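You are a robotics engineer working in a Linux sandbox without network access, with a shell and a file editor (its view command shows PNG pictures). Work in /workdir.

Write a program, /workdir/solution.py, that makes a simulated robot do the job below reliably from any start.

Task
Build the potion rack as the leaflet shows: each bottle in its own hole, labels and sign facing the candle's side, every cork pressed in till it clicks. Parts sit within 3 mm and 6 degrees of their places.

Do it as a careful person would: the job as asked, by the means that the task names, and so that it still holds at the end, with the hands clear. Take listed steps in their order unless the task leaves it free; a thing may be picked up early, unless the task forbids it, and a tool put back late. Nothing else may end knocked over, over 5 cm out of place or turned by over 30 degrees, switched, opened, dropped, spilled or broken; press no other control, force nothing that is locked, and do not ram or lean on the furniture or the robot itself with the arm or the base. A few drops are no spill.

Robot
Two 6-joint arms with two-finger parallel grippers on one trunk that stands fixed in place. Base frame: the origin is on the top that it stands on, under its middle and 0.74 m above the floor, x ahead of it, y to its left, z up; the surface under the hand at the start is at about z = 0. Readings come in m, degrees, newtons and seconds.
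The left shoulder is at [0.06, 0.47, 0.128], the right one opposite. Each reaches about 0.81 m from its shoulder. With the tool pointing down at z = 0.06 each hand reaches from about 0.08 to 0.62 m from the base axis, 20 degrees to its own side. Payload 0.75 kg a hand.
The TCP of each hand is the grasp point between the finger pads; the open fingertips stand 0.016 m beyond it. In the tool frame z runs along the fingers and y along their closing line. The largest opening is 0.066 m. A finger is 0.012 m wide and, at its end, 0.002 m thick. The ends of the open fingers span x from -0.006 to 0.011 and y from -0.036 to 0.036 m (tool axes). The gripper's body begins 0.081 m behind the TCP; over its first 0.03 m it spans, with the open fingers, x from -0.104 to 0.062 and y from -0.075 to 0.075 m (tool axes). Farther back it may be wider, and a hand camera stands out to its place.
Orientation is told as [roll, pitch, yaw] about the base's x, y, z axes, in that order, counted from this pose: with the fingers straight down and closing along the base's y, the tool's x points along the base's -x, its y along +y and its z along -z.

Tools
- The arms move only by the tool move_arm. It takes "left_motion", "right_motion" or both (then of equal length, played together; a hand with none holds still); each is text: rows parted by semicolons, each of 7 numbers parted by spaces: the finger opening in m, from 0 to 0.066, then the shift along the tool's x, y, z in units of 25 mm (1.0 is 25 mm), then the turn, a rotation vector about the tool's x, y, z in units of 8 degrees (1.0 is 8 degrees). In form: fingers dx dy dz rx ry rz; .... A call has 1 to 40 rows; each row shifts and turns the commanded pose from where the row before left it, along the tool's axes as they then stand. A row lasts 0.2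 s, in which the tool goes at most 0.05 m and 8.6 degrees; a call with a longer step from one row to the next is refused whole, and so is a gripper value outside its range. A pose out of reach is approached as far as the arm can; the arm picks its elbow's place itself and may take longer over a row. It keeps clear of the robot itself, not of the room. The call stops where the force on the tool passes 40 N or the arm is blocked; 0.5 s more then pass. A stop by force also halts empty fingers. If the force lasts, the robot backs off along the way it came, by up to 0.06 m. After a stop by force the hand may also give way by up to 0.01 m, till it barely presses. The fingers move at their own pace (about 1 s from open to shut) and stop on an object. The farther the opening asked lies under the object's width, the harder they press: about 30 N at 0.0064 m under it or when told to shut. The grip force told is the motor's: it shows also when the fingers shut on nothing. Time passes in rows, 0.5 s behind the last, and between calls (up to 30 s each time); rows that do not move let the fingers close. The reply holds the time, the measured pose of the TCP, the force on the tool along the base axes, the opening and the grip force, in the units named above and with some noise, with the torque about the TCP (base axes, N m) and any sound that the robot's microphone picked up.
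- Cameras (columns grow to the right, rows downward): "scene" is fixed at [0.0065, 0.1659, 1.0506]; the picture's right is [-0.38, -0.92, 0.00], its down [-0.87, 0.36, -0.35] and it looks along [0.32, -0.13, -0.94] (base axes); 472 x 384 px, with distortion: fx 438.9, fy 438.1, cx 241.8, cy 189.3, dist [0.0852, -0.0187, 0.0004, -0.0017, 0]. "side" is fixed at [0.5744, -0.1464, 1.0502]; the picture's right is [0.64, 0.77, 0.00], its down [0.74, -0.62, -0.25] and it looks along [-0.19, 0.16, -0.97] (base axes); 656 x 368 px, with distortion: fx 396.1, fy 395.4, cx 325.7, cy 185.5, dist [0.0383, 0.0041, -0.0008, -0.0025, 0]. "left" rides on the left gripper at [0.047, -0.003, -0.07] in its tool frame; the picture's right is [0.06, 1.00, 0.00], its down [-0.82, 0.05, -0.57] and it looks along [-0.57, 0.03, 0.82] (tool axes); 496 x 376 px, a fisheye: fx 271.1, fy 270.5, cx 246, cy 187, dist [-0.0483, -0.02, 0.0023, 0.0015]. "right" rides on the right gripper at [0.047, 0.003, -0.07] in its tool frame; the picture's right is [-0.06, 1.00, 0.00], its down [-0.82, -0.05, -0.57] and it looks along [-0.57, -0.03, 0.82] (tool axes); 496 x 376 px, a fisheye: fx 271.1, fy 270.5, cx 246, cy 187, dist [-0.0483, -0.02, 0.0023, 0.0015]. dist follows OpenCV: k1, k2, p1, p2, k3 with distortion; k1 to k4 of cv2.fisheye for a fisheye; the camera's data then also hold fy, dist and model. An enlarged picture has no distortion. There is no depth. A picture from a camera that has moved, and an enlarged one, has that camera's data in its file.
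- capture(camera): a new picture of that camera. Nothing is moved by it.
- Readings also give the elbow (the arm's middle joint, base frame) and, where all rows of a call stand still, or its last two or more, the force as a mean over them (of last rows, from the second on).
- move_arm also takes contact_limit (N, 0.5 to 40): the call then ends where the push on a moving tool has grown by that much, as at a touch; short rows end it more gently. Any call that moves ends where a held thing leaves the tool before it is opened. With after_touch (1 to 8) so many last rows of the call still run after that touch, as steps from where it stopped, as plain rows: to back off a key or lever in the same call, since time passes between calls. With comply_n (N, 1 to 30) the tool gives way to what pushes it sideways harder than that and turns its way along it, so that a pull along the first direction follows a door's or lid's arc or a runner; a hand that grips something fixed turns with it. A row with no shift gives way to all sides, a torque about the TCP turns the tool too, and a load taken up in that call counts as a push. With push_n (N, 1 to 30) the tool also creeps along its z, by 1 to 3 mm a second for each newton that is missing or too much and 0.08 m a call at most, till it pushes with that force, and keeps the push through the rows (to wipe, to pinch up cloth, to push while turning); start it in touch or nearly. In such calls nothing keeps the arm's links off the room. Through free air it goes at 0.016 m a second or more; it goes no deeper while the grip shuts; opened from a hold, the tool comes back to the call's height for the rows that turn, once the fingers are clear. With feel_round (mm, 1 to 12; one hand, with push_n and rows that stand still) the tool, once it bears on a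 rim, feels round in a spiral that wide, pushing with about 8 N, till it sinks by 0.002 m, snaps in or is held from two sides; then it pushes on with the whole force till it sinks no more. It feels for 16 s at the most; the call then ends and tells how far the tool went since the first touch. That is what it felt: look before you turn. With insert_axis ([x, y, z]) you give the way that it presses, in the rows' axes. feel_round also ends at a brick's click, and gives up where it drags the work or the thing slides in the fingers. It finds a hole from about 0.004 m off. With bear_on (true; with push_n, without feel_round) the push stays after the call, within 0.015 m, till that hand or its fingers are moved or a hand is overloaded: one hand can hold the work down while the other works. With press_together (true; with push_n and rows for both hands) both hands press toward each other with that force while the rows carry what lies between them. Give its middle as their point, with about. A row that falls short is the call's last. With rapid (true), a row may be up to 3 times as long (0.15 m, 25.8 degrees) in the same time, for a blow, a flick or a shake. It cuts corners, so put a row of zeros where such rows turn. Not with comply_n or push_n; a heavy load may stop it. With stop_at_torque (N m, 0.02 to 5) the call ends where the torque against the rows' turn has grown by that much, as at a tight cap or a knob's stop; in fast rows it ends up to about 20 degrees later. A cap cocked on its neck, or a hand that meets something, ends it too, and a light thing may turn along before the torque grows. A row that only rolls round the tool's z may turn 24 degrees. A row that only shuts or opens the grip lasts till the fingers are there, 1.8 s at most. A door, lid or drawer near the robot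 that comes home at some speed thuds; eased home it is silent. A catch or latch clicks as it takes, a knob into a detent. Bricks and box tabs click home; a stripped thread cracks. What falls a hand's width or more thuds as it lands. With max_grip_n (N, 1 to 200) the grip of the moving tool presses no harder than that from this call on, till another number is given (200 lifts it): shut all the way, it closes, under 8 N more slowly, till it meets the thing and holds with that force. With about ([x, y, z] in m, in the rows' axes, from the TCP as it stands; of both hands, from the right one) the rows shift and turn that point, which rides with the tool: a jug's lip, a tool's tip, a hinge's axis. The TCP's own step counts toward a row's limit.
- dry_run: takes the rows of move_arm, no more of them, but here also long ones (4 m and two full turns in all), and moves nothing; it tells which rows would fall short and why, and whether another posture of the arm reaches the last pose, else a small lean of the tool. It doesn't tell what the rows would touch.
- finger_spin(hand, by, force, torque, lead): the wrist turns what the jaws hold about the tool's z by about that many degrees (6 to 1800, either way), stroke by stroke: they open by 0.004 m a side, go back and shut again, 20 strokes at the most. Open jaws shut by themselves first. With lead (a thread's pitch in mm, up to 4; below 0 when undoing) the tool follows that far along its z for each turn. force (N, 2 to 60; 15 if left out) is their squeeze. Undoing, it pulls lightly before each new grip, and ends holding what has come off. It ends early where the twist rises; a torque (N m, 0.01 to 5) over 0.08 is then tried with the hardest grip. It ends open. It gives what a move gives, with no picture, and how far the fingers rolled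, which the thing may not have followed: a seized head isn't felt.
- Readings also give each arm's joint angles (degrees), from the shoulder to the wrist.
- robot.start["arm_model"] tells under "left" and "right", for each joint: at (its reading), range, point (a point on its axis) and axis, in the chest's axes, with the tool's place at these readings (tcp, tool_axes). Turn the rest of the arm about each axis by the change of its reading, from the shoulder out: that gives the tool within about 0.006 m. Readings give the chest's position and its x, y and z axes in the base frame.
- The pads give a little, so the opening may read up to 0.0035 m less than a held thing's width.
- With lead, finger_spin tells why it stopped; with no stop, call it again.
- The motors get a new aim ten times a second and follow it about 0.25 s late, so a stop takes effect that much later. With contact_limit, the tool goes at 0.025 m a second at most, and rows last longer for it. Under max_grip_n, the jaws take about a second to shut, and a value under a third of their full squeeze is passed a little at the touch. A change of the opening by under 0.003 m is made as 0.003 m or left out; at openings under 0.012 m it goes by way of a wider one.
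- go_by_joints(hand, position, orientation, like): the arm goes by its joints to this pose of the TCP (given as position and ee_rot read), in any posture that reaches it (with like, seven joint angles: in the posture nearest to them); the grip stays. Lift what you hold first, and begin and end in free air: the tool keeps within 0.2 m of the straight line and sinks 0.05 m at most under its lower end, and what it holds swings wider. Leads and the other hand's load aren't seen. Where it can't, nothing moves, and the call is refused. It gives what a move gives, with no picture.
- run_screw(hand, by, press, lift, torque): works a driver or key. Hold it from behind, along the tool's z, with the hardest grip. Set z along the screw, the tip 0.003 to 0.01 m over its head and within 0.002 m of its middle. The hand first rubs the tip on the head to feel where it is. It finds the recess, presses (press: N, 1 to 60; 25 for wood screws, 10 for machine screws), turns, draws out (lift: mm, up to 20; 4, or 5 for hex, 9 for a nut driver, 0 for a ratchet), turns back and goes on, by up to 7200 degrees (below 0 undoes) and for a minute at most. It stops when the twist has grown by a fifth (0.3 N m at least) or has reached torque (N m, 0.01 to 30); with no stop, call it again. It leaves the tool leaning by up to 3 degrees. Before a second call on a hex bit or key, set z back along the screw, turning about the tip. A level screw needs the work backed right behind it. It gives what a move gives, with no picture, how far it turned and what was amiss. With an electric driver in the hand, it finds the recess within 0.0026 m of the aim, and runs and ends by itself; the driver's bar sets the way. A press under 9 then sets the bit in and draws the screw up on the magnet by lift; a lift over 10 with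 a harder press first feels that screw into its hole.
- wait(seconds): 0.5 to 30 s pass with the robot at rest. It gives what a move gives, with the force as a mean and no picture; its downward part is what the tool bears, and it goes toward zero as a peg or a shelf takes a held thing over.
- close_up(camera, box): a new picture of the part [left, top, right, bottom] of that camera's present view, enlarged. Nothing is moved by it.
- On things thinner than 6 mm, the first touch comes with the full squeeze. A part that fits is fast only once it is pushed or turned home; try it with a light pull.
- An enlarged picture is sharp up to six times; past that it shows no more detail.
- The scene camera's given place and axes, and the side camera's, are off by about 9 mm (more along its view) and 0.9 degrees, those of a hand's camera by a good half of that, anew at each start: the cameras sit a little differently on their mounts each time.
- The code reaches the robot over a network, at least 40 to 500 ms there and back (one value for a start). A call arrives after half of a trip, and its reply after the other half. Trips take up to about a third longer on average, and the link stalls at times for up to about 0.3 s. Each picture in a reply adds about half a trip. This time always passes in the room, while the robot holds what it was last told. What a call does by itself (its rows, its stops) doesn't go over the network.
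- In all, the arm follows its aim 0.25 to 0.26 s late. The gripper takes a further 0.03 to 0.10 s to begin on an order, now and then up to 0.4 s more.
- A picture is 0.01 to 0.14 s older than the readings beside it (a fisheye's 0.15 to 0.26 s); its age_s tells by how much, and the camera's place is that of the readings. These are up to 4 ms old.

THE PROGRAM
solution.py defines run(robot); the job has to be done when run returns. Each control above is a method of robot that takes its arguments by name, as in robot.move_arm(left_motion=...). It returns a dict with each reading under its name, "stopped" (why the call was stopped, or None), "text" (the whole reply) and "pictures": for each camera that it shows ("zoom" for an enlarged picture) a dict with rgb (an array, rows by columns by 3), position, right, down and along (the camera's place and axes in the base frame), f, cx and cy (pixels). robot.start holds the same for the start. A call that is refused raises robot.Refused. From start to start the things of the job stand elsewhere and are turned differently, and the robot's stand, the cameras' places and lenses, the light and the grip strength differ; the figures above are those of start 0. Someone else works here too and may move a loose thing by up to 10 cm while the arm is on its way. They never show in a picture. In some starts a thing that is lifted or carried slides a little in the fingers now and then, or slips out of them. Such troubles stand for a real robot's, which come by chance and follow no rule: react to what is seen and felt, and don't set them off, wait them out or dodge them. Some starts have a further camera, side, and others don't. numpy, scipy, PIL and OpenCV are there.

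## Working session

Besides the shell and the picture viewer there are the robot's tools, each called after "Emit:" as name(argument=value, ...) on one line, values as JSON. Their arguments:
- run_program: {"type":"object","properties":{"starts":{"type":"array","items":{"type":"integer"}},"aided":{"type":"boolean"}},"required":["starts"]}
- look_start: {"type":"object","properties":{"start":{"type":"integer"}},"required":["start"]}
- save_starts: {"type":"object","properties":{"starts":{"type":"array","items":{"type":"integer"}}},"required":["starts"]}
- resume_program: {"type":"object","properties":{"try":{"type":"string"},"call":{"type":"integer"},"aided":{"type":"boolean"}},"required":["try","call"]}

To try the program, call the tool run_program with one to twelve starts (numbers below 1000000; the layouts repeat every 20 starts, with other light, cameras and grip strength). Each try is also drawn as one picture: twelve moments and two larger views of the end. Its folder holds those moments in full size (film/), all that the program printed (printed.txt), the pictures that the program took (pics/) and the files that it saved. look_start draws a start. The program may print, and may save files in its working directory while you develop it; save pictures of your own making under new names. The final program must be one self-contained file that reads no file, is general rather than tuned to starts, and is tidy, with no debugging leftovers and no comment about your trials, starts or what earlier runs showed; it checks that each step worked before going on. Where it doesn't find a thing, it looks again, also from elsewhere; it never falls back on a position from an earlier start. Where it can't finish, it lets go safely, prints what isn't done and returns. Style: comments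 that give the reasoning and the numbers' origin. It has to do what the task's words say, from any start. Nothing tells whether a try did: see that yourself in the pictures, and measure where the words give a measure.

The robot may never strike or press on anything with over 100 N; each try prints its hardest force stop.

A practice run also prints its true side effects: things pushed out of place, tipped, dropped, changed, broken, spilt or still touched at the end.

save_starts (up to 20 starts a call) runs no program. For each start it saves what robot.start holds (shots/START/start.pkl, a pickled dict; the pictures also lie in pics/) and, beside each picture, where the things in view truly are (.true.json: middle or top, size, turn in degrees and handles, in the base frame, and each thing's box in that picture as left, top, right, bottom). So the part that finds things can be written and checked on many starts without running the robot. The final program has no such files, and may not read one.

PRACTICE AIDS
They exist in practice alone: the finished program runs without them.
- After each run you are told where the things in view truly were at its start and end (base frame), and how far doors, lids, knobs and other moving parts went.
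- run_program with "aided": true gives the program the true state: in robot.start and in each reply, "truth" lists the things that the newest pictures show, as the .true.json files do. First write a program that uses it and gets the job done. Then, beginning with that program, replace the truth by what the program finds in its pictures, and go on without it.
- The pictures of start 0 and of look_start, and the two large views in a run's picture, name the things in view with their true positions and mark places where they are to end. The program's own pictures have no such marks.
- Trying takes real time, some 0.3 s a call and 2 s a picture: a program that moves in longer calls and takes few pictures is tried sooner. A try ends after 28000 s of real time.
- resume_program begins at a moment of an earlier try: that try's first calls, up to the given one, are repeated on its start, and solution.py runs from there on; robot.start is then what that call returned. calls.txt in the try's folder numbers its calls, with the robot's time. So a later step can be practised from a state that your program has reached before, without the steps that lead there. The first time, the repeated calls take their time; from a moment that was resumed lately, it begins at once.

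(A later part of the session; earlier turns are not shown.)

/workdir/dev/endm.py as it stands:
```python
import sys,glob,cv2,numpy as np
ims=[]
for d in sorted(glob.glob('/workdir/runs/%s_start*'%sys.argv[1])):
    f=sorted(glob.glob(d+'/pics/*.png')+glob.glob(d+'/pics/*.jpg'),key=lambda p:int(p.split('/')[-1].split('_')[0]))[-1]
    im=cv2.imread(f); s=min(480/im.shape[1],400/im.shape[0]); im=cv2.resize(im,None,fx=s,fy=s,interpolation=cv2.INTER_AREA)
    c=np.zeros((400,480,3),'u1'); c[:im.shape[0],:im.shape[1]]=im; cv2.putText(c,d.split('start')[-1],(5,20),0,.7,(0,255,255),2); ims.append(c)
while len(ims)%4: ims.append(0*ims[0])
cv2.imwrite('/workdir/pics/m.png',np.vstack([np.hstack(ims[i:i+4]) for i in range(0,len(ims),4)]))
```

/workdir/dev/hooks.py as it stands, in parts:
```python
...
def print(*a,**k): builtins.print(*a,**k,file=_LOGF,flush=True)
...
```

View /workdir/pics/f.png

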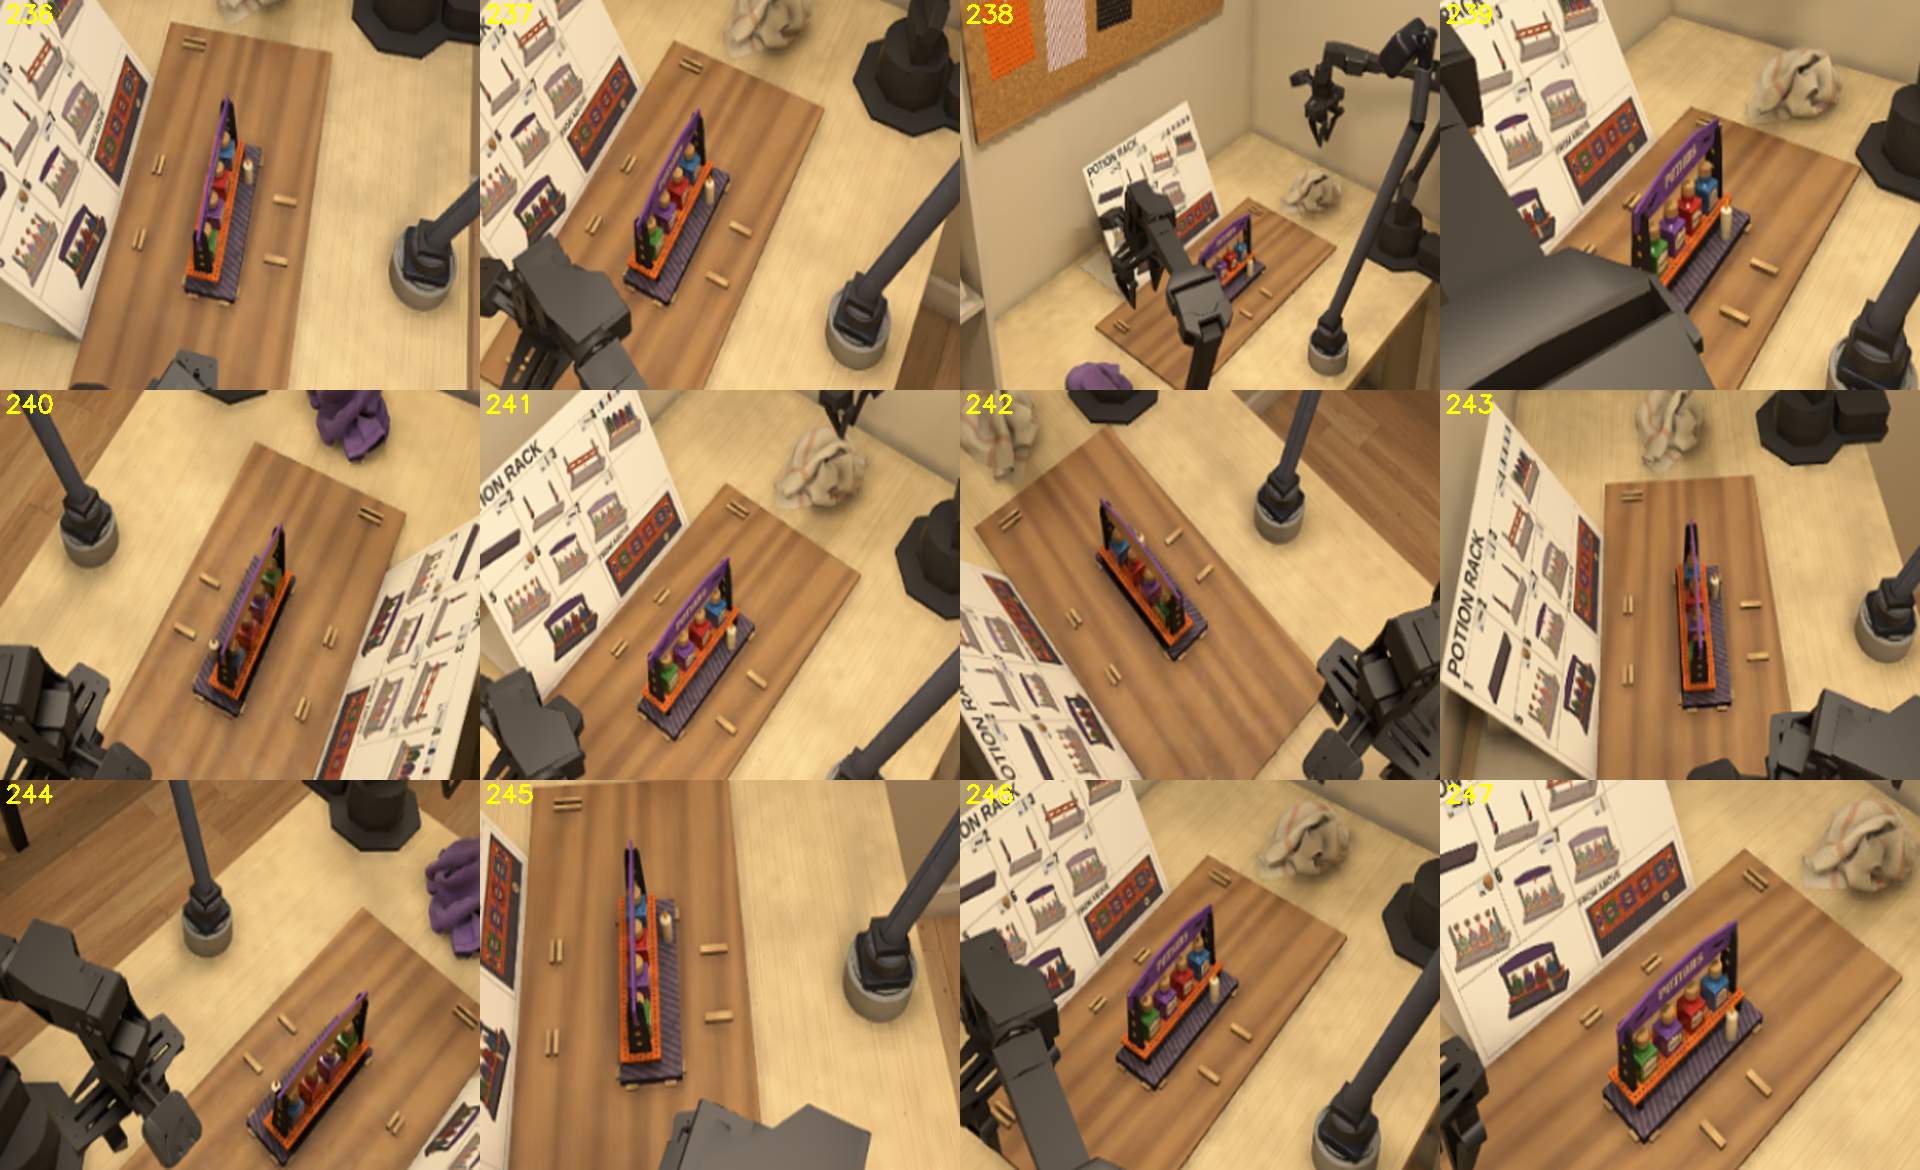

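View /workdir/pics/m.png

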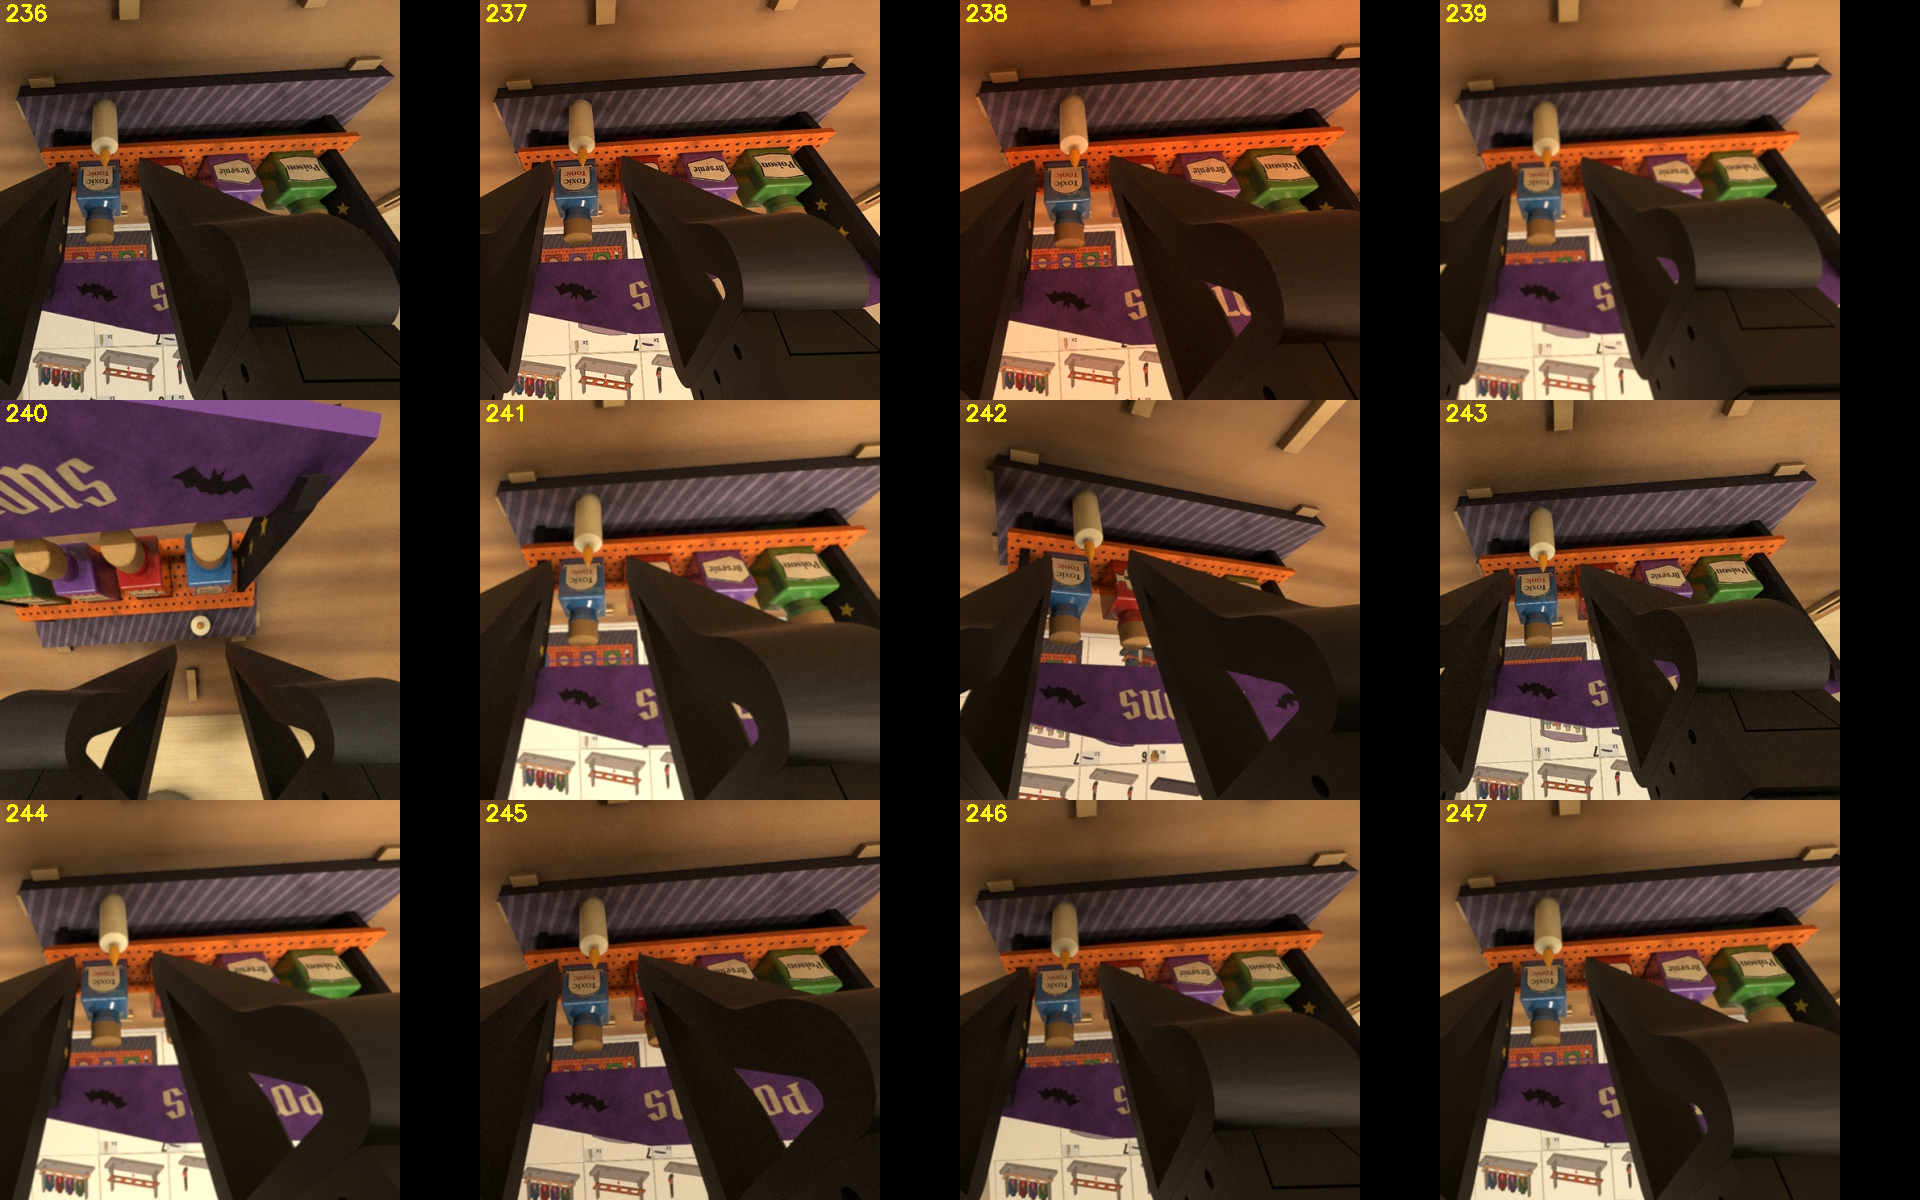

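Emit:
run_program(starts=[248,249,250,251,252,253,254,255])

```text
start 248: the program ran to its end; ended at 1820 s after 1203 calls; force stops 0; side effects: none; picture: runs/105_start248/film.png
truly, at the start (base frame, m): rack end middle [0.46, 0.275, 0.069], turned -90.0 degrees; rack end middle [0.46, -0.305, 0.069], turned -90.0 degrees; holed shelf middle [0.237, -0.015, 0.018], turned -90.0 degrees; potion bottle middle [0.131, 0.251, 0.015], turned -8.0 degrees; potion bottle middle [0.244, -0.264, 0.041], turned -46.0 degrees; potion bottle middle [0.244, 0.147, 0.041], turned -79.0 degrees; potion bottle middle [0.351, -0.165, 0.041], turned 22.0 degrees; potions sign middle [0.47, -0.015, 0.027], turned -90.0 degrees; resin candle middle [0.194, -0.209, 0.038], turned -150.0 degrees; cork stopper middle [0.286, 0.375, 0.01], turned 28.0 degrees; cork stopper middle [0.307, -0.314, 0.018], turned -132.0 degrees; cork stopper middle [0.273, 0.252, 0.018], turned -153.0 degrees; cork stopper middle [0.484, -0.215, 0.018], turned -32.0 degrees; potion rack plinth middle [0.335, -0.015, 0.015], turned -90.0 degrees; potion project board middle [0.355, -0.015, 0.008], turned -90.0 degrees; purple t-shirt middle [0.333, 0.479, 0.032], its own corners (two of the hem, then the upper outer ends) [[0.254, 0.475, 0.001], [0.326, 0.483, 0.001], [0.382, 0.381, 0.001], [0.278, 0.556, 0.001]], the middle of its top edge [0.417, 0.457, 0.005], 20% lying open
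truly, at the end (base frame, m): rack end middle [0.347, 0.082, 0.074], turned -90.0 degrees; rack end middle [0.348, -0.112, 0.074], turned -90.0 degrees; holed shelf middle [0.347, -0.015, 0.041], turned -90.0 degrees; potion bottle middle [0.346, 0.054, 0.054], turned -90.0 degrees; potion bottle middle [0.347, 0.008, 0.054], turned -90.0 degrees; potion bottle middle [0.347, -0.039, 0.054], turned -90.0 degrees; potion bottle middle [0.348, -0.085, 0.054], turned -90.0 degrees; potions sign middle [0.347, -0.015, 0.132], turned -90.0 degrees; resin candle middle [0.307, -0.077, 0.042], turned 117.0 degrees; cork stopper middle [0.346, 0.054, 0.089], turned 14.0 degrees; cork stopper middle [0.348, -0.085, 0.089], turned -135.0 degrees; cork stopper middle [0.347, 0.008, 0.089], turned -78.0 degrees; cork stopper middle [0.347, -0.039, 0.089], turned -94.0 degrees; purple t-shirt middle [0.333, 0.48, 0.032], its own corners (two of the hem, then the upper outer ends) [[0.254, 0.475, 0.001], [0.326, 0.483, 0.001], [0.382, 0.381, 0.001], [0.278, 0.556, 0.001]], the middle of its top edge [0.417, 0.457, 0.005], 20% lying open; cotton napkin middle [0.354, -0.488, 0.023], its own corners [[0.36, -0.498, 0.001], [0.314, -0.584, 0.001], [0.379, -0.514, 0.001], [0.401, -0.366, 0.001]], 21% lying open; potion rack plinth middle [0.335, -0.015, 0.015], turned -90.0 degrees
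Trying anew: the fingers missed the left end
Trying anew: the fingers missed the sign

start 249: the program ran to its end; ended at 1656 s after 968 calls; force stops 0; side effects: none; picture: runs/105_start249/film.png
truly, at the start (base frame, m): rack end middle [0.41, 0.225, 0.069], turned -90.0 degrees; rack end middle [0.41, -0.355, 0.069], turned -90.0 degrees; holed shelf middle [0.187, -0.065, 0.018], turned -90.0 degrees; potion bottle middle [0.222, 0.12, 0.041], turned -90.0 degrees; potion bottle middle [0.331, -0.297, 0.041], turned -108.0 degrees; potion bottle middle [0.169, 0.121, 0.041], turned -37.0 degrees; potion bottle middle [0.096, -0.126, 0.033], turned 92.0 degrees; potions sign middle [0.42, -0.065, 0.027], turned -90.0 degrees; resin candle middle [0.402, -0.223, 0.038], turned 100.0 degrees; cork stopper middle [0.356, 0.239, 0.018], turned 136.0 degrees; cork stopper middle [0.313, -0.216, 0.018], turned -97.0 degrees; cork stopper middle [0.492, 0.304, 0.01], turned -16.0 degrees; cork stopper middle [0.346, -0.246, 0.018], turned 178.0 degrees; potion rack plinth middle [0.285, -0.065, 0.015], turned -90.0 degrees; potion project board middle [0.305, -0.065, 0.008], turned -90.0 degrees; potion leaflet middle [0.566, -0.065, 0.133], turned -90.0 degrees
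truly, at the end (base frame, m): rack end middle [0.296, 0.032, 0.074], turned -90.0 degrees; rack end middle [0.297, -0.162, 0.074], turned -90.0 degrees; holed shelf middle [0.297, -0.065, 0.041], turned -89.0 degrees; potion bottle middle [0.296, 0.003, 0.054], turned -90.0 degrees; potion bottle middle [0.297, -0.042, 0.054], turned -90.0 degrees; potion bottle middle [0.296, -0.089, 0.054], turned -90.0 degrees; potion bottle middle [0.297, -0.134, 0.054], turned -89.0 degrees; potions sign middle [0.297, -0.065, 0.132], turned -90.0 degrees; resin candle middle [0.256, -0.127, 0.042], turned -5.0 degrees; cork stopper middle [0.297, -0.042, 0.089], turned -178.0 degrees; cork stopper middle [0.296, -0.089, 0.089], turned 120.0 degrees; cork stopper middle [0.296, 0.003, 0.089], turned -120.0 degrees; cork stopper middle [0.297, -0.134, 0.089], turned 134.0 degrees; purple t-shirt middle [0.283, 0.429, 0.032], its own corners (two of the hem, then the upper outer ends) [[0.204, 0.425, 0.001], [0.276, 0.433, 0.001], [0.332, 0.331, 0.001], [0.228, 0.506, 0.001]], the middle of its top edge [0.367, 0.407, 0.005], 20% lying open; cotton napkin middle [0.304, -0.538, 0.023], its own corners [[0.31, -0.548, 0.001], [0.264, -0.634, 0.001], [0.329, -0.564, 0.001], [0.351, -0.416, 0.001]], 21% lying open; potion rack plinth middle [0.285, -0.065, 0.015], turned -90.0 degrees
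Trying anew: the cork of the blue bottle is not where it was

start 250: the program ran to its end; ended at 1402 s after 1062 calls; force stops 0; side effects: none; picture: runs/105_start250/film.png
truly, at the start (base frame, m): rack end middle [0.46, 0.225, 0.069], turned -90.0 degrees; rack end middle [0.46, -0.355, 0.069], turned -90.0 degrees; holed shelf middle [0.237, -0.065, 0.018], turned -90.0 degrees; potion bottle middle [0.296, 0.201, 0.041], turned -64.0 degrees; potion bottle middle [0.448, -0.207, 0.041], turned -95.0 degrees; potion bottle middle [0.124, 0.034, 0.033], turned -78.0 degrees; potion bottle middle [0.384, -0.262, 0.041], turned -156.0 degrees; potions sign middle [0.47, -0.065, 0.027], turned -90.0 degrees; resin candle middle [0.343, -0.31, 0.038], turned 15.0 degrees; cork stopper middle [0.411, 0.11, 0.018], turned 31.0 degrees; cork stopper middle [0.389, -0.355, 0.018], turned 5.0 degrees; cork stopper middle [0.195, 0.113, 0.018], turned 99.0 degrees; cork stopper middle [0.17, -0.173, 0.01], turned -154.0 degrees; potion rack plinth middle [0.335, -0.065, 0.015], turned -90.0 degrees; potion project board middle [0.355, -0.065, 0.008], turned -90.0 degrees; purple t-shirt middle [0.333, 0.429, 0.032], its own corners (two of the hem, then the upper outer ends) [[0.254, 0.425, 0.001], [0.326, 0.433, 0.001], [0.382, 0.331, 0.001], [0.278, 0.506, 0.001]], the middle of its top edge [0.417, 0.407, 0.005], 20% lying open
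truly, at the end (base frame, m): rack end middle [0.346, 0.031, 0.074], turned -90.0 degrees; rack end middle [0.347, -0.163, 0.074], turned -90.0 degrees; holed shelf middle [0.346, -0.066, 0.041], turned -90.0 degrees; potion bottle middle [0.346, 0.002, 0.054], turned -90.0 degrees; potion bottle middle [0.346, -0.044, 0.054], turned -90.0 degrees; potion bottle middle [0.346, -0.09, 0.054], turned -90.0 degrees; potion bottle middle [0.347, -0.136, 0.054], turned -90.0 degrees; potions sign middle [0.347, -0.065, 0.132], turned -90.0 degrees; resin candle middle [0.305, -0.128, 0.042], turned -135.0 degrees; cork stopper middle [0.346, -0.044, 0.089], turned 56.0 degrees; cork stopper middle [0.347, -0.136, 0.089], turned -99.0 degrees; cork stopper middle [0.346, 0.002, 0.089], turned 117.0 degrees; cork stopper middle [0.346, -0.09, 0.089], turned 25.0 degrees; purple t-shirt middle [0.333, 0.429, 0.032], its own corners (two of the hem, then the upper outer ends) [[0.254, 0.425, 0.001], [0.326, 0.433, 0.001], [0.382, 0.331, 0.001], [0.278, 0.506, 0.001]], the middle of its top edge [0.417, 0.407, 0.005], 20% lying open; cotton napkin middle [0.354, -0.538, 0.023], its own corners [[0.36, -0.548, 0.001], [0.314, -0.635, 0.001], [0.379, -0.564, 0.001], [0.401, -0.416, 0.001]], 21% lying open; potion rack plinth middle [0.334, -0.066, 0.015], turned -90.0 degrees
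Trying anew: the candle does not go in

start 251: the program ran to its end; ended at 2029 s after 1162 calls; force stops 0; side effects: none; picture: runs/105_start251/film.png
truly, at the start (base frame, m): rack end middle [0.46, 0.275, 0.069], turned -90.0 degrees; rack end middle [0.46, -0.305, 0.069], turned -90.0 degrees; holed shelf middle [0.237, -0.015, 0.018], turned -90.0 degrees; potion bottle middle [0.284, 0.159, 0.041], turned 39.0 degrees; potion bottle middle [0.572, -0.32, 0.033], turned 175.0 degrees; potion bottle middle [0.567, 0.264, 0.033], turned 100.0 degrees; potion bottle middle [0.331, -0.252, 0.041], turned -105.0 degrees; potions sign middle [0.47, -0.015, 0.027], turned -90.0 degrees; resin candle middle [0.571, -0.266, 0.03], turned -133.0 degrees; cork stopper middle [0.419, 0.202, 0.018], turned -32.0 degrees; cork stopper middle [0.225, -0.283, 0.018], turned -40.0 degrees; cork stopper middle [0.17, 0.05, 0.01], turned 44.0 degrees; cork stopper middle [0.215, -0.178, 0.018], turned -36.0 degrees; potion rack plinth middle [0.335, -0.015, 0.015], turned -90.0 degrees; potion project board middle [0.355, -0.015, 0.008], turned -90.0 degrees; potion leaflet middle [0.616, -0.015, 0.133], turned -90.0 degrees
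truly, at the end (base frame, m): rack end middle [0.346, 0.082, 0.074], turned -90.0 degrees; rack end middle [0.347, -0.112, 0.074], turned -90.0 degrees; holed shelf middle [0.347, -0.015, 0.041], turned -90.0 degrees; potion bottle middle [0.346, 0.053, 0.054], turned -90.0 degrees; potion bottle middle [0.346, 0.007, 0.054], turned -90.0 degrees; potion bottle middle [0.347, -0.039, 0.054], turned -90.0 degrees; potion bottle middle [0.347, -0.084, 0.054], turned -90.0 degrees; potions sign middle [0.346, -0.014, 0.132], turned -90.0 degrees; resin candle middle [0.306, -0.077, 0.042], turned 179.0 degrees; cork stopper middle [0.346, 0.053, 0.089], turned -157.0 degrees; cork stopper middle [0.347, -0.084, 0.089], turned -15.0 degrees; cork stopper middle [0.346, 0.007, 0.089], turned 135.0 degrees; cork stopper middle [0.347, -0.039, 0.089], turned -41.0 degrees; purple t-shirt middle [0.333, 0.479, 0.032], its own corners (two of the hem, then the upper outer ends) [[0.254, 0.475, 0.001], [0.326, 0.483, 0.001], [0.382, 0.381, 0.001], [0.278, 0.556, 0.001]], the middle of its top edge [0.417, 0.457, 0.005], 20% lying open; cotton napkin middle [0.354, -0.488, 0.023], its own corners [[0.36, -0.498, 0.001], [0.314, -0.584, 0.001], [0.379, -0.514, 0.001], [0.401, -0.366, 0.001]], 21% lying open; potion rack plinth middle [0.334, -0.015, 0.015], turned -90.0 degrees
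Trying anew: the fingers missed the shelf

start 252: the program ran to its end; ended at 1518 s after 1076 calls; force stops 0; side effects: none; picture: runs/105_start252/film.png
truly, at the start (base frame, m): rack end middle [0.41, 0.225, 0.069], turned -90.0 degrees; rack end middle [0.41, -0.355, 0.069], turned -90.0 degrees; holed shelf middle [0.187, -0.065, 0.018], turned -90.0 degrees; potion bottle middle [0.223, 0.308, 0.015], turned -36.0 degrees; potion bottle middle [0.208, -0.28, 0.041], turned -76.0 degrees; potion bottle middle [0.299, 0.322, 0.016], turned -102.0 degrees; potion bottle middle [0.166, -0.379, 0.041], turned 172.0 degrees; potions sign middle [0.42, -0.065, 0.027], turned -90.0 degrees; resin candle middle [0.357, -0.247, 0.038], turned -117.0 degrees; cork stopper middle [0.404, 0.2, 0.018], turned -92.0 degrees; cork stopper middle [0.345, -0.307, 0.018], turned -164.0 degrees; cork stopper middle [0.304, 0.094, 0.018], turned -103.0 degrees; cork stopper middle [0.171, -0.228, 0.018], turned 27.0 degrees; cotton napkin middle [0.304, -0.538, 0.023], its own corners [[0.31, -0.548, 0.001], [0.264, -0.635, 0.001], [0.329, -0.564, 0.001], [0.351, -0.416, 0.001]], 21% lying open; purple t-shirt middle [0.283, 0.43, 0.031], its own corners (two of the hem, then the upper outer ends) [[0.204, 0.425, 0.001], [0.276, 0.433, 0.001], [0.333, 0.332, 0.001], [0.228, 0.506, 0.001]], the middle of its top edge [0.367, 0.407, 0.005], 20% lying open; potion rack plinth middle [0.285, -0.065, 0.015], turned -90.0 degrees
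truly, at the end (base frame, m): rack end middle [0.298, 0.033, 0.074], turned -90.0 degrees; rack end middle [0.297, -0.161, 0.074], turned -90.0 degrees; holed shelf middle [0.298, -0.064, 0.041], turned -90.0 degrees; potion bottle middle [0.298, 0.006, 0.054], turned -90.0 degrees; potion bottle middle [0.298, -0.04, 0.054], turned -90.0 degrees; potion bottle middle [0.298, -0.087, 0.054], turned -90.0 degrees; potion bottle middle [0.297, -0.132, 0.054], turned -90.0 degrees; potions sign middle [0.297, -0.063, 0.132], turned -90.0 degrees; resin candle middle [0.256, -0.126, 0.042], turned -176.0 degrees; cork stopper middle [0.298, 0.006, 0.089], turned 90.0 degrees; cork stopper middle [0.297, -0.132, 0.089], turned 43.0 degrees; cork stopper middle [0.298, -0.04, 0.089], turned -162.0 degrees; cork stopper middle [0.298, -0.087, 0.089], turned -82.0 degrees; purple t-shirt middle [0.283, 0.43, 0.031], its own corners (two of the hem, then the upper outer ends) [[0.204, 0.425, 0.001], [0.276, 0.433, 0.001], [0.332, 0.332, 0.001], [0.228, 0.506, 0.001]], the middle of its top edge [0.367, 0.407, 0.005], 20% lying open; cotton napkin middle [0.304, -0.538, 0.023], its own corners [[0.31, -0.548, 0.001], [0.264, -0.635, 0.001], [0.329, -0.564, 0.001], [0.351, -0.416, 0.001]], 21% lying open; potion rack plinth middle [0.285, -0.064, 0.015], turned -90.0 degrees

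start 253: the program ran to its end; ended at 1495 s after 1051 calls; force stops 0; side effects: none; picture: runs/105_start253/film.png
truly, at the start (base frame, m): rack end middle [0.46, 0.275, 0.069], turned -90.0 degrees; rack end middle [0.46, -0.305, 0.069], turned -90.0 degrees; holed shelf middle [0.237, -0.015, 0.018], turned -90.0 degrees; potion bottle middle [0.3, 0.202, 0.041], turned -4.0 degrees; potion bottle middle [0.43, -0.162, 0.041], turned 129.0 degrees; potion bottle middle [0.416, 0.24, 0.041], turned -155.0 degrees; potion bottle middle [0.568, -0.319, 0.033], turned -71.0 degrees; potions sign middle [0.47, -0.015, 0.027], turned -90.0 degrees; resin candle middle [0.25, -0.304, 0.038], turned -148.0 degrees; cork stopper middle [0.151, 0.057, 0.01], turned 133.0 degrees; cork stopper middle [0.454, -0.334, 0.018], turned 39.0 degrees; cork stopper middle [0.242, 0.257, 0.018], turned -78.0 degrees; cork stopper middle [0.547, -0.26, 0.01], turned -18.0 degrees; potion rack plinth middle [0.335, -0.015, 0.015], turned -90.0 degrees; potion project board middle [0.355, -0.015, 0.008], turned -90.0 degrees; potion leaflet middle [0.616, -0.015, 0.133], turned -90.0 degrees
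truly, at the end (base frame, m): rack end middle [0.347, 0.082, 0.074], turned -90.0 degrees; rack end middle [0.347, -0.112, 0.074], turned -90.0 degrees; holed shelf middle [0.346, -0.015, 0.041], turned -90.0 degrees; potion bottle middle [0.345, 0.054, 0.054], turned -90.0 degrees; potion bottle middle [0.346, 0.008, 0.054], turned -89.0 degrees; potion bottle middle [0.346, -0.039, 0.054], turned -90.0 degrees; potion bottle middle [0.345, -0.085, 0.054], turned -90.0 degrees; potions sign middle [0.347, -0.016, 0.132], turned -90.0 degrees; resin candle middle [0.306, -0.077, 0.042], turned 118.0 degrees; cork stopper middle [0.346, 0.008, 0.089], turned -134.0 degrees; cork stopper middle [0.345, -0.085, 0.089], turned 52.0 degrees; cork stopper middle [0.345, 0.054, 0.089], turned -48.0 degrees; cork stopper middle [0.346, -0.039, 0.089], turned -18.0 degrees; purple t-shirt middle [0.333, 0.479, 0.032], its own corners (two of the hem, then the upper outer ends) [[0.254, 0.475, 0.001], [0.326, 0.483, 0.001], [0.382, 0.381, 0.001], [0.278, 0.556, 0.001]], the middle of its top edge [0.417, 0.457, 0.005], 20% lying open; cotton napkin middle [0.354, -0.488, 0.023], its own corners [[0.36, -0.498, 0.001], [0.314, -0.585, 0.001], [0.379, -0.514, 0.001], [0.401, -0.366, 0.001]], 21% lying open; potion rack plinth middle [0.334, -0.015, 0.015], turned -90.0 degrees
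Trying anew: the cork of the purple bottle is not where it was

start 254: the program ran to its end; ended at 1580 s after 979 calls; force stops 0; side effects: none; picture: runs/105_start254/film.png
truly, at the start (base frame, m): rack end middle [0.46, 0.275, 0.069], turned -90.0 degrees; rack end middle [0.46, -0.305, 0.069], turned -90.0 degrees; holed shelf middle [0.237, -0.015, 0.018], turned -90.0 degrees; potion bottle middle [0.361, 0.304, 0.041], turned -26.0 degrees; potion bottle middle [0.42, -0.118, 0.041], turned 35.0 degrees; potion bottle middle [0.369, 0.143, 0.041], turned 178.0 degrees; potion bottle middle [0.147, -0.211, 0.015], turned 29.0 degrees; potions sign middle [0.47, -0.015, 0.027], turned -90.0 degrees; resin candle middle [0.394, -0.325, 0.038], turned 177.0 degrees; cork stopper middle [0.576, 0.248, 0.01], turned -143.0 degrees; cork stopper middle [0.181, -0.251, 0.01], turned -53.0 degrees; cork stopper middle [0.215, 0.128, 0.018], turned -8.0 degrees; cork stopper middle [0.133, -0.34, 0.01], turned 38.0 degrees; potion rack plinth middle [0.335, -0.015, 0.015], turned -90.0 degrees; potion project board middle [0.355, -0.015, 0.008], turned -90.0 degrees; potion leaflet middle [0.616, -0.015, 0.133], turned -90.0 degrees
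truly, at the end (base frame, m): rack end middle [0.347, 0.082, 0.074], turned -90.0 degrees; rack end middle [0.347, -0.112, 0.074], turned -90.0 degrees; holed shelf middle [0.347, -0.015, 0.041], turned -90.0 degrees; potion bottle middle [0.347, 0.054, 0.054], turned -90.0 degrees; potion bottle middle [0.347, 0.008, 0.054], turned -90.0 degrees; potion bottle middle [0.346, -0.038, 0.054], turned -90.0 degrees; potion bottle middle [0.347, -0.084, 0.054], turned -90.0 degrees; potions sign middle [0.347, -0.015, 0.132], turned -90.0 degrees; resin candle middle [0.306, -0.076, 0.042], turned 157.0 degrees; cork stopper middle [0.347, 0.054, 0.089], turned 176.0 degrees; cork stopper middle [0.346, -0.038, 0.089], turned -139.0 degrees; cork stopper middle [0.347, 0.008, 0.089], turned -168.0 degrees; cork stopper middle [0.347, -0.084, 0.089], turned -124.0 degrees; purple t-shirt middle [0.333, 0.479, 0.032], its own corners (two of the hem, then the upper outer ends) [[0.254, 0.475, 0.001], [0.326, 0.483, 0.001], [0.382, 0.381, 0.001], [0.278, 0.556, 0.001]], the middle of its top edge [0.417, 0.457, 0.005], 20% lying open; cotton napkin middle [0.354, -0.488, 0.023], its own corners [[0.36, -0.498, 0.001], [0.314, -0.585, 0.001], [0.379, -0.514, 0.001], [0.401, -0.366, 0.001]], 21% lying open; potion rack plinth middle [0.335, -0.015, 0.015], turned -90.0 degrees

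start 255: the program ran to its end; ended at 1634 s after 1140 calls; force stops 0; side effects: none; picture: runs/105_start255/film.png
truly, at the start (base frame, m): rack end middle [0.46, 0.275, 0.069], turned -90.0 degrees; rack end middle [0.46, -0.305, 0.069], turned -90.0 degrees; holed shelf middle [0.237, -0.015, 0.018], turned -90.0 degrees; potion bottle middle [0.314, 0.364, 0.015], turned -121.0 degrees; potion bottle middle [0.512, -0.384, 0.033], turned -69.0 degrees; potion bottle middle [0.133, 0.085, 0.033], turned -101.0 degrees; potion bottle middle [0.106, -0.095, 0.033], turned -147.0 degrees; potions sign middle [0.47, -0.015, 0.027], turned -90.0 degrees; resin candle middle [0.423, -0.104, 0.038], turned 68.0 degrees; cork stopper middle [0.23, 0.168, 0.018], turned 65.0 degrees; cork stopper middle [0.377, -0.337, 0.018], turned -44.0 degrees; cork stopper middle [0.303, 0.137, 0.018], turned 6.0 degrees; cork stopper middle [0.214, -0.231, 0.018], turned 150.0 degrees; potion rack plinth middle [0.335, -0.015, 0.015], turned -90.0 degrees; potion project board middle [0.355, -0.015, 0.008], turned -90.0 degrees; purple t-shirt middle [0.333, 0.48, 0.032], its own corners (two of the hem, then the upper outer ends) [[0.254, 0.475, 0.001], [0.326, 0.483, 0.001], [0.382, 0.381, 0.001], [0.278, 0.556, 0.001]], the middle of its top edge [0.417, 0.457, 0.005], 20% lying open
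truly, at the end (base frame, m): rack end middle [0.347, 0.083, 0.074], turned -90.0 degrees; rack end middle [0.348, -0.112, 0.074], turned -90.0 degrees; holed shelf middle [0.348, -0.015, 0.041], turned -90.0 degrees; potion bottle middle [0.348, 0.054, 0.054], turned -90.0 degrees; potion bottle middle [0.347, 0.008, 0.054], turned -90.0 degrees; potion bottle middle [0.348, -0.038, 0.054], turned -90.0 degrees; potion bottle middle [0.348, -0.084, 0.054], turned -90.0 degrees; potions sign middle [0.347, -0.014, 0.132], turned -90.0 degrees; resin candle middle [0.307, -0.077, 0.042], turned -52.0 degrees; cork stopper middle [0.348, 0.054, 0.089], turned 176.0 degrees; cork stopper middle [0.348, -0.084, 0.089], turned -30.0 degrees; cork stopper middle [0.347, 0.008, 0.089], turned 67.0 degrees; cork stopper middle [0.348, -0.038, 0.089], turned 119.0 degrees; purple t-shirt middle [0.333, 0.48, 0.032], its own corners (two of the hem, then the upper outer ends) [[0.254, 0.475, 0.001], [0.326, 0.483, 0.001], [0.382, 0.382, 0.001], [0.278, 0.556, 0.001]], the middle of its top edge [0.417, 0.457, 0.005], 20% lying open; cotton napkin middle [0.354, -0.488, 0.023], its own corners [[0.36, -0.498, 0.001], [0.314, -0.584, 0.001], [0.379, -0.514, 0.001], [0.401, -0.366, 0.001]], 21% lying open; potion rack plinth middle [0.335, -0.014, 0.015], turned -90.0 degrees
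Trying anew: the fingers missed the sign
```

```bash
cd /workdir && python3 dev/endm.py 105 && cmp solution.py final_104.py && cmp solution.py runs/105_start255/solution.py && echo "same as tested" && grep -n "open(\|pickle\|truth\|snap(\|import " solution.py; python3 dev/unused.py | head; cat runs/104_*/printed.txt runs/105_*/printed.txt | sort | uniq -c; python3 - <<'EOF'
import re
# which parts dropped in 245
import glob,json
L=open('/workdir/runs/104_start245/calls.txt').read().split('\n'); print(len(L))
EOF
```

```text
same as tested
13:import collections
14:import contextlib
15:import copy
16:import functools
17:import itertools
18:import math
20:import cv2
21:import numpy as np
22:from scipy.spatial import ConvexHull
23:from scipy.spatial.transform import Rotation
unused ['__init__', '__len__']
undefined {'failure', 'Rotation', 'ConvexHull'}
      1 Trying anew: stopped in row 5 (right hand): the held thing left the tool; the commanded pose is now the measured one
      1 Trying anew: stopped in row 6 (left hand): the held thing left the tool; the commanded pose is now the measured one
      2 Trying anew: the candle does not go in
      1 Trying anew: the cork of the blue bottle does not go in
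      1 Trying anew: the cork of the blue bottle has shifted in the fingers
      1 Trying anew: the cork of the blue bottle is not where it was
      1 Trying anew: the cork of the purple bottle is not where it was
      1 Trying anew: the cork of the red bottle is not where it was
      1 Trying anew: the fingers missed the left end
      1 Trying anew: the fingers missed the shelf
      2 Trying anew: the fingers missed the sign
      1 Trying anew: the shelf does not go in
      1 Trying anew: the sign does not sit in its place
1134
```

View /workdir/pics/m.png

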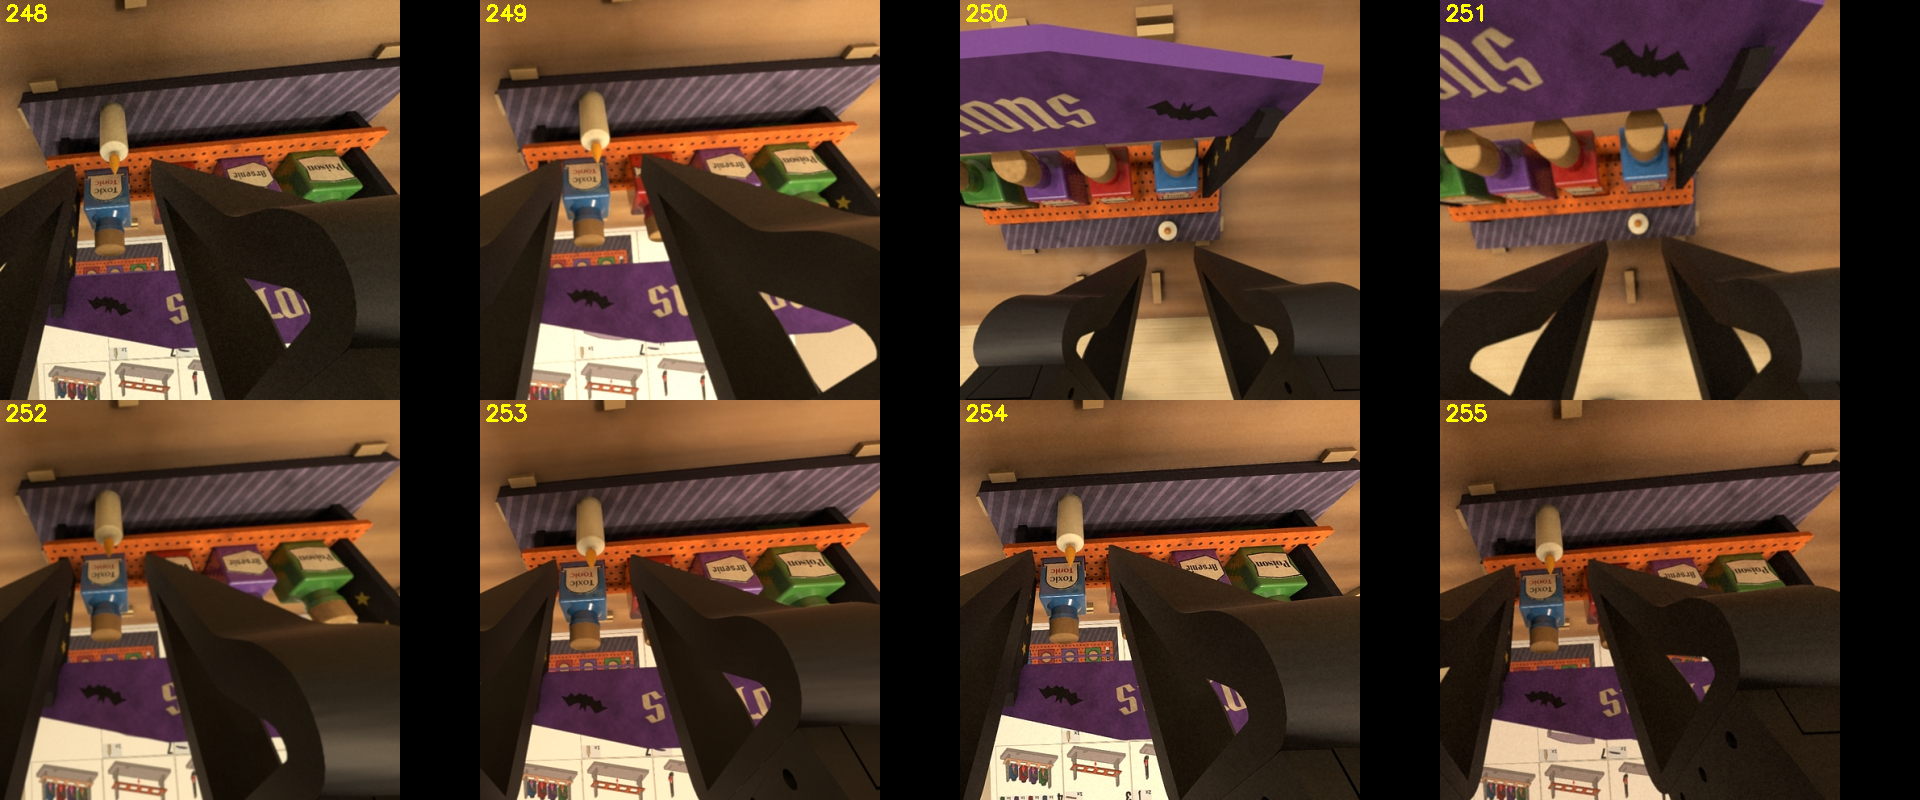

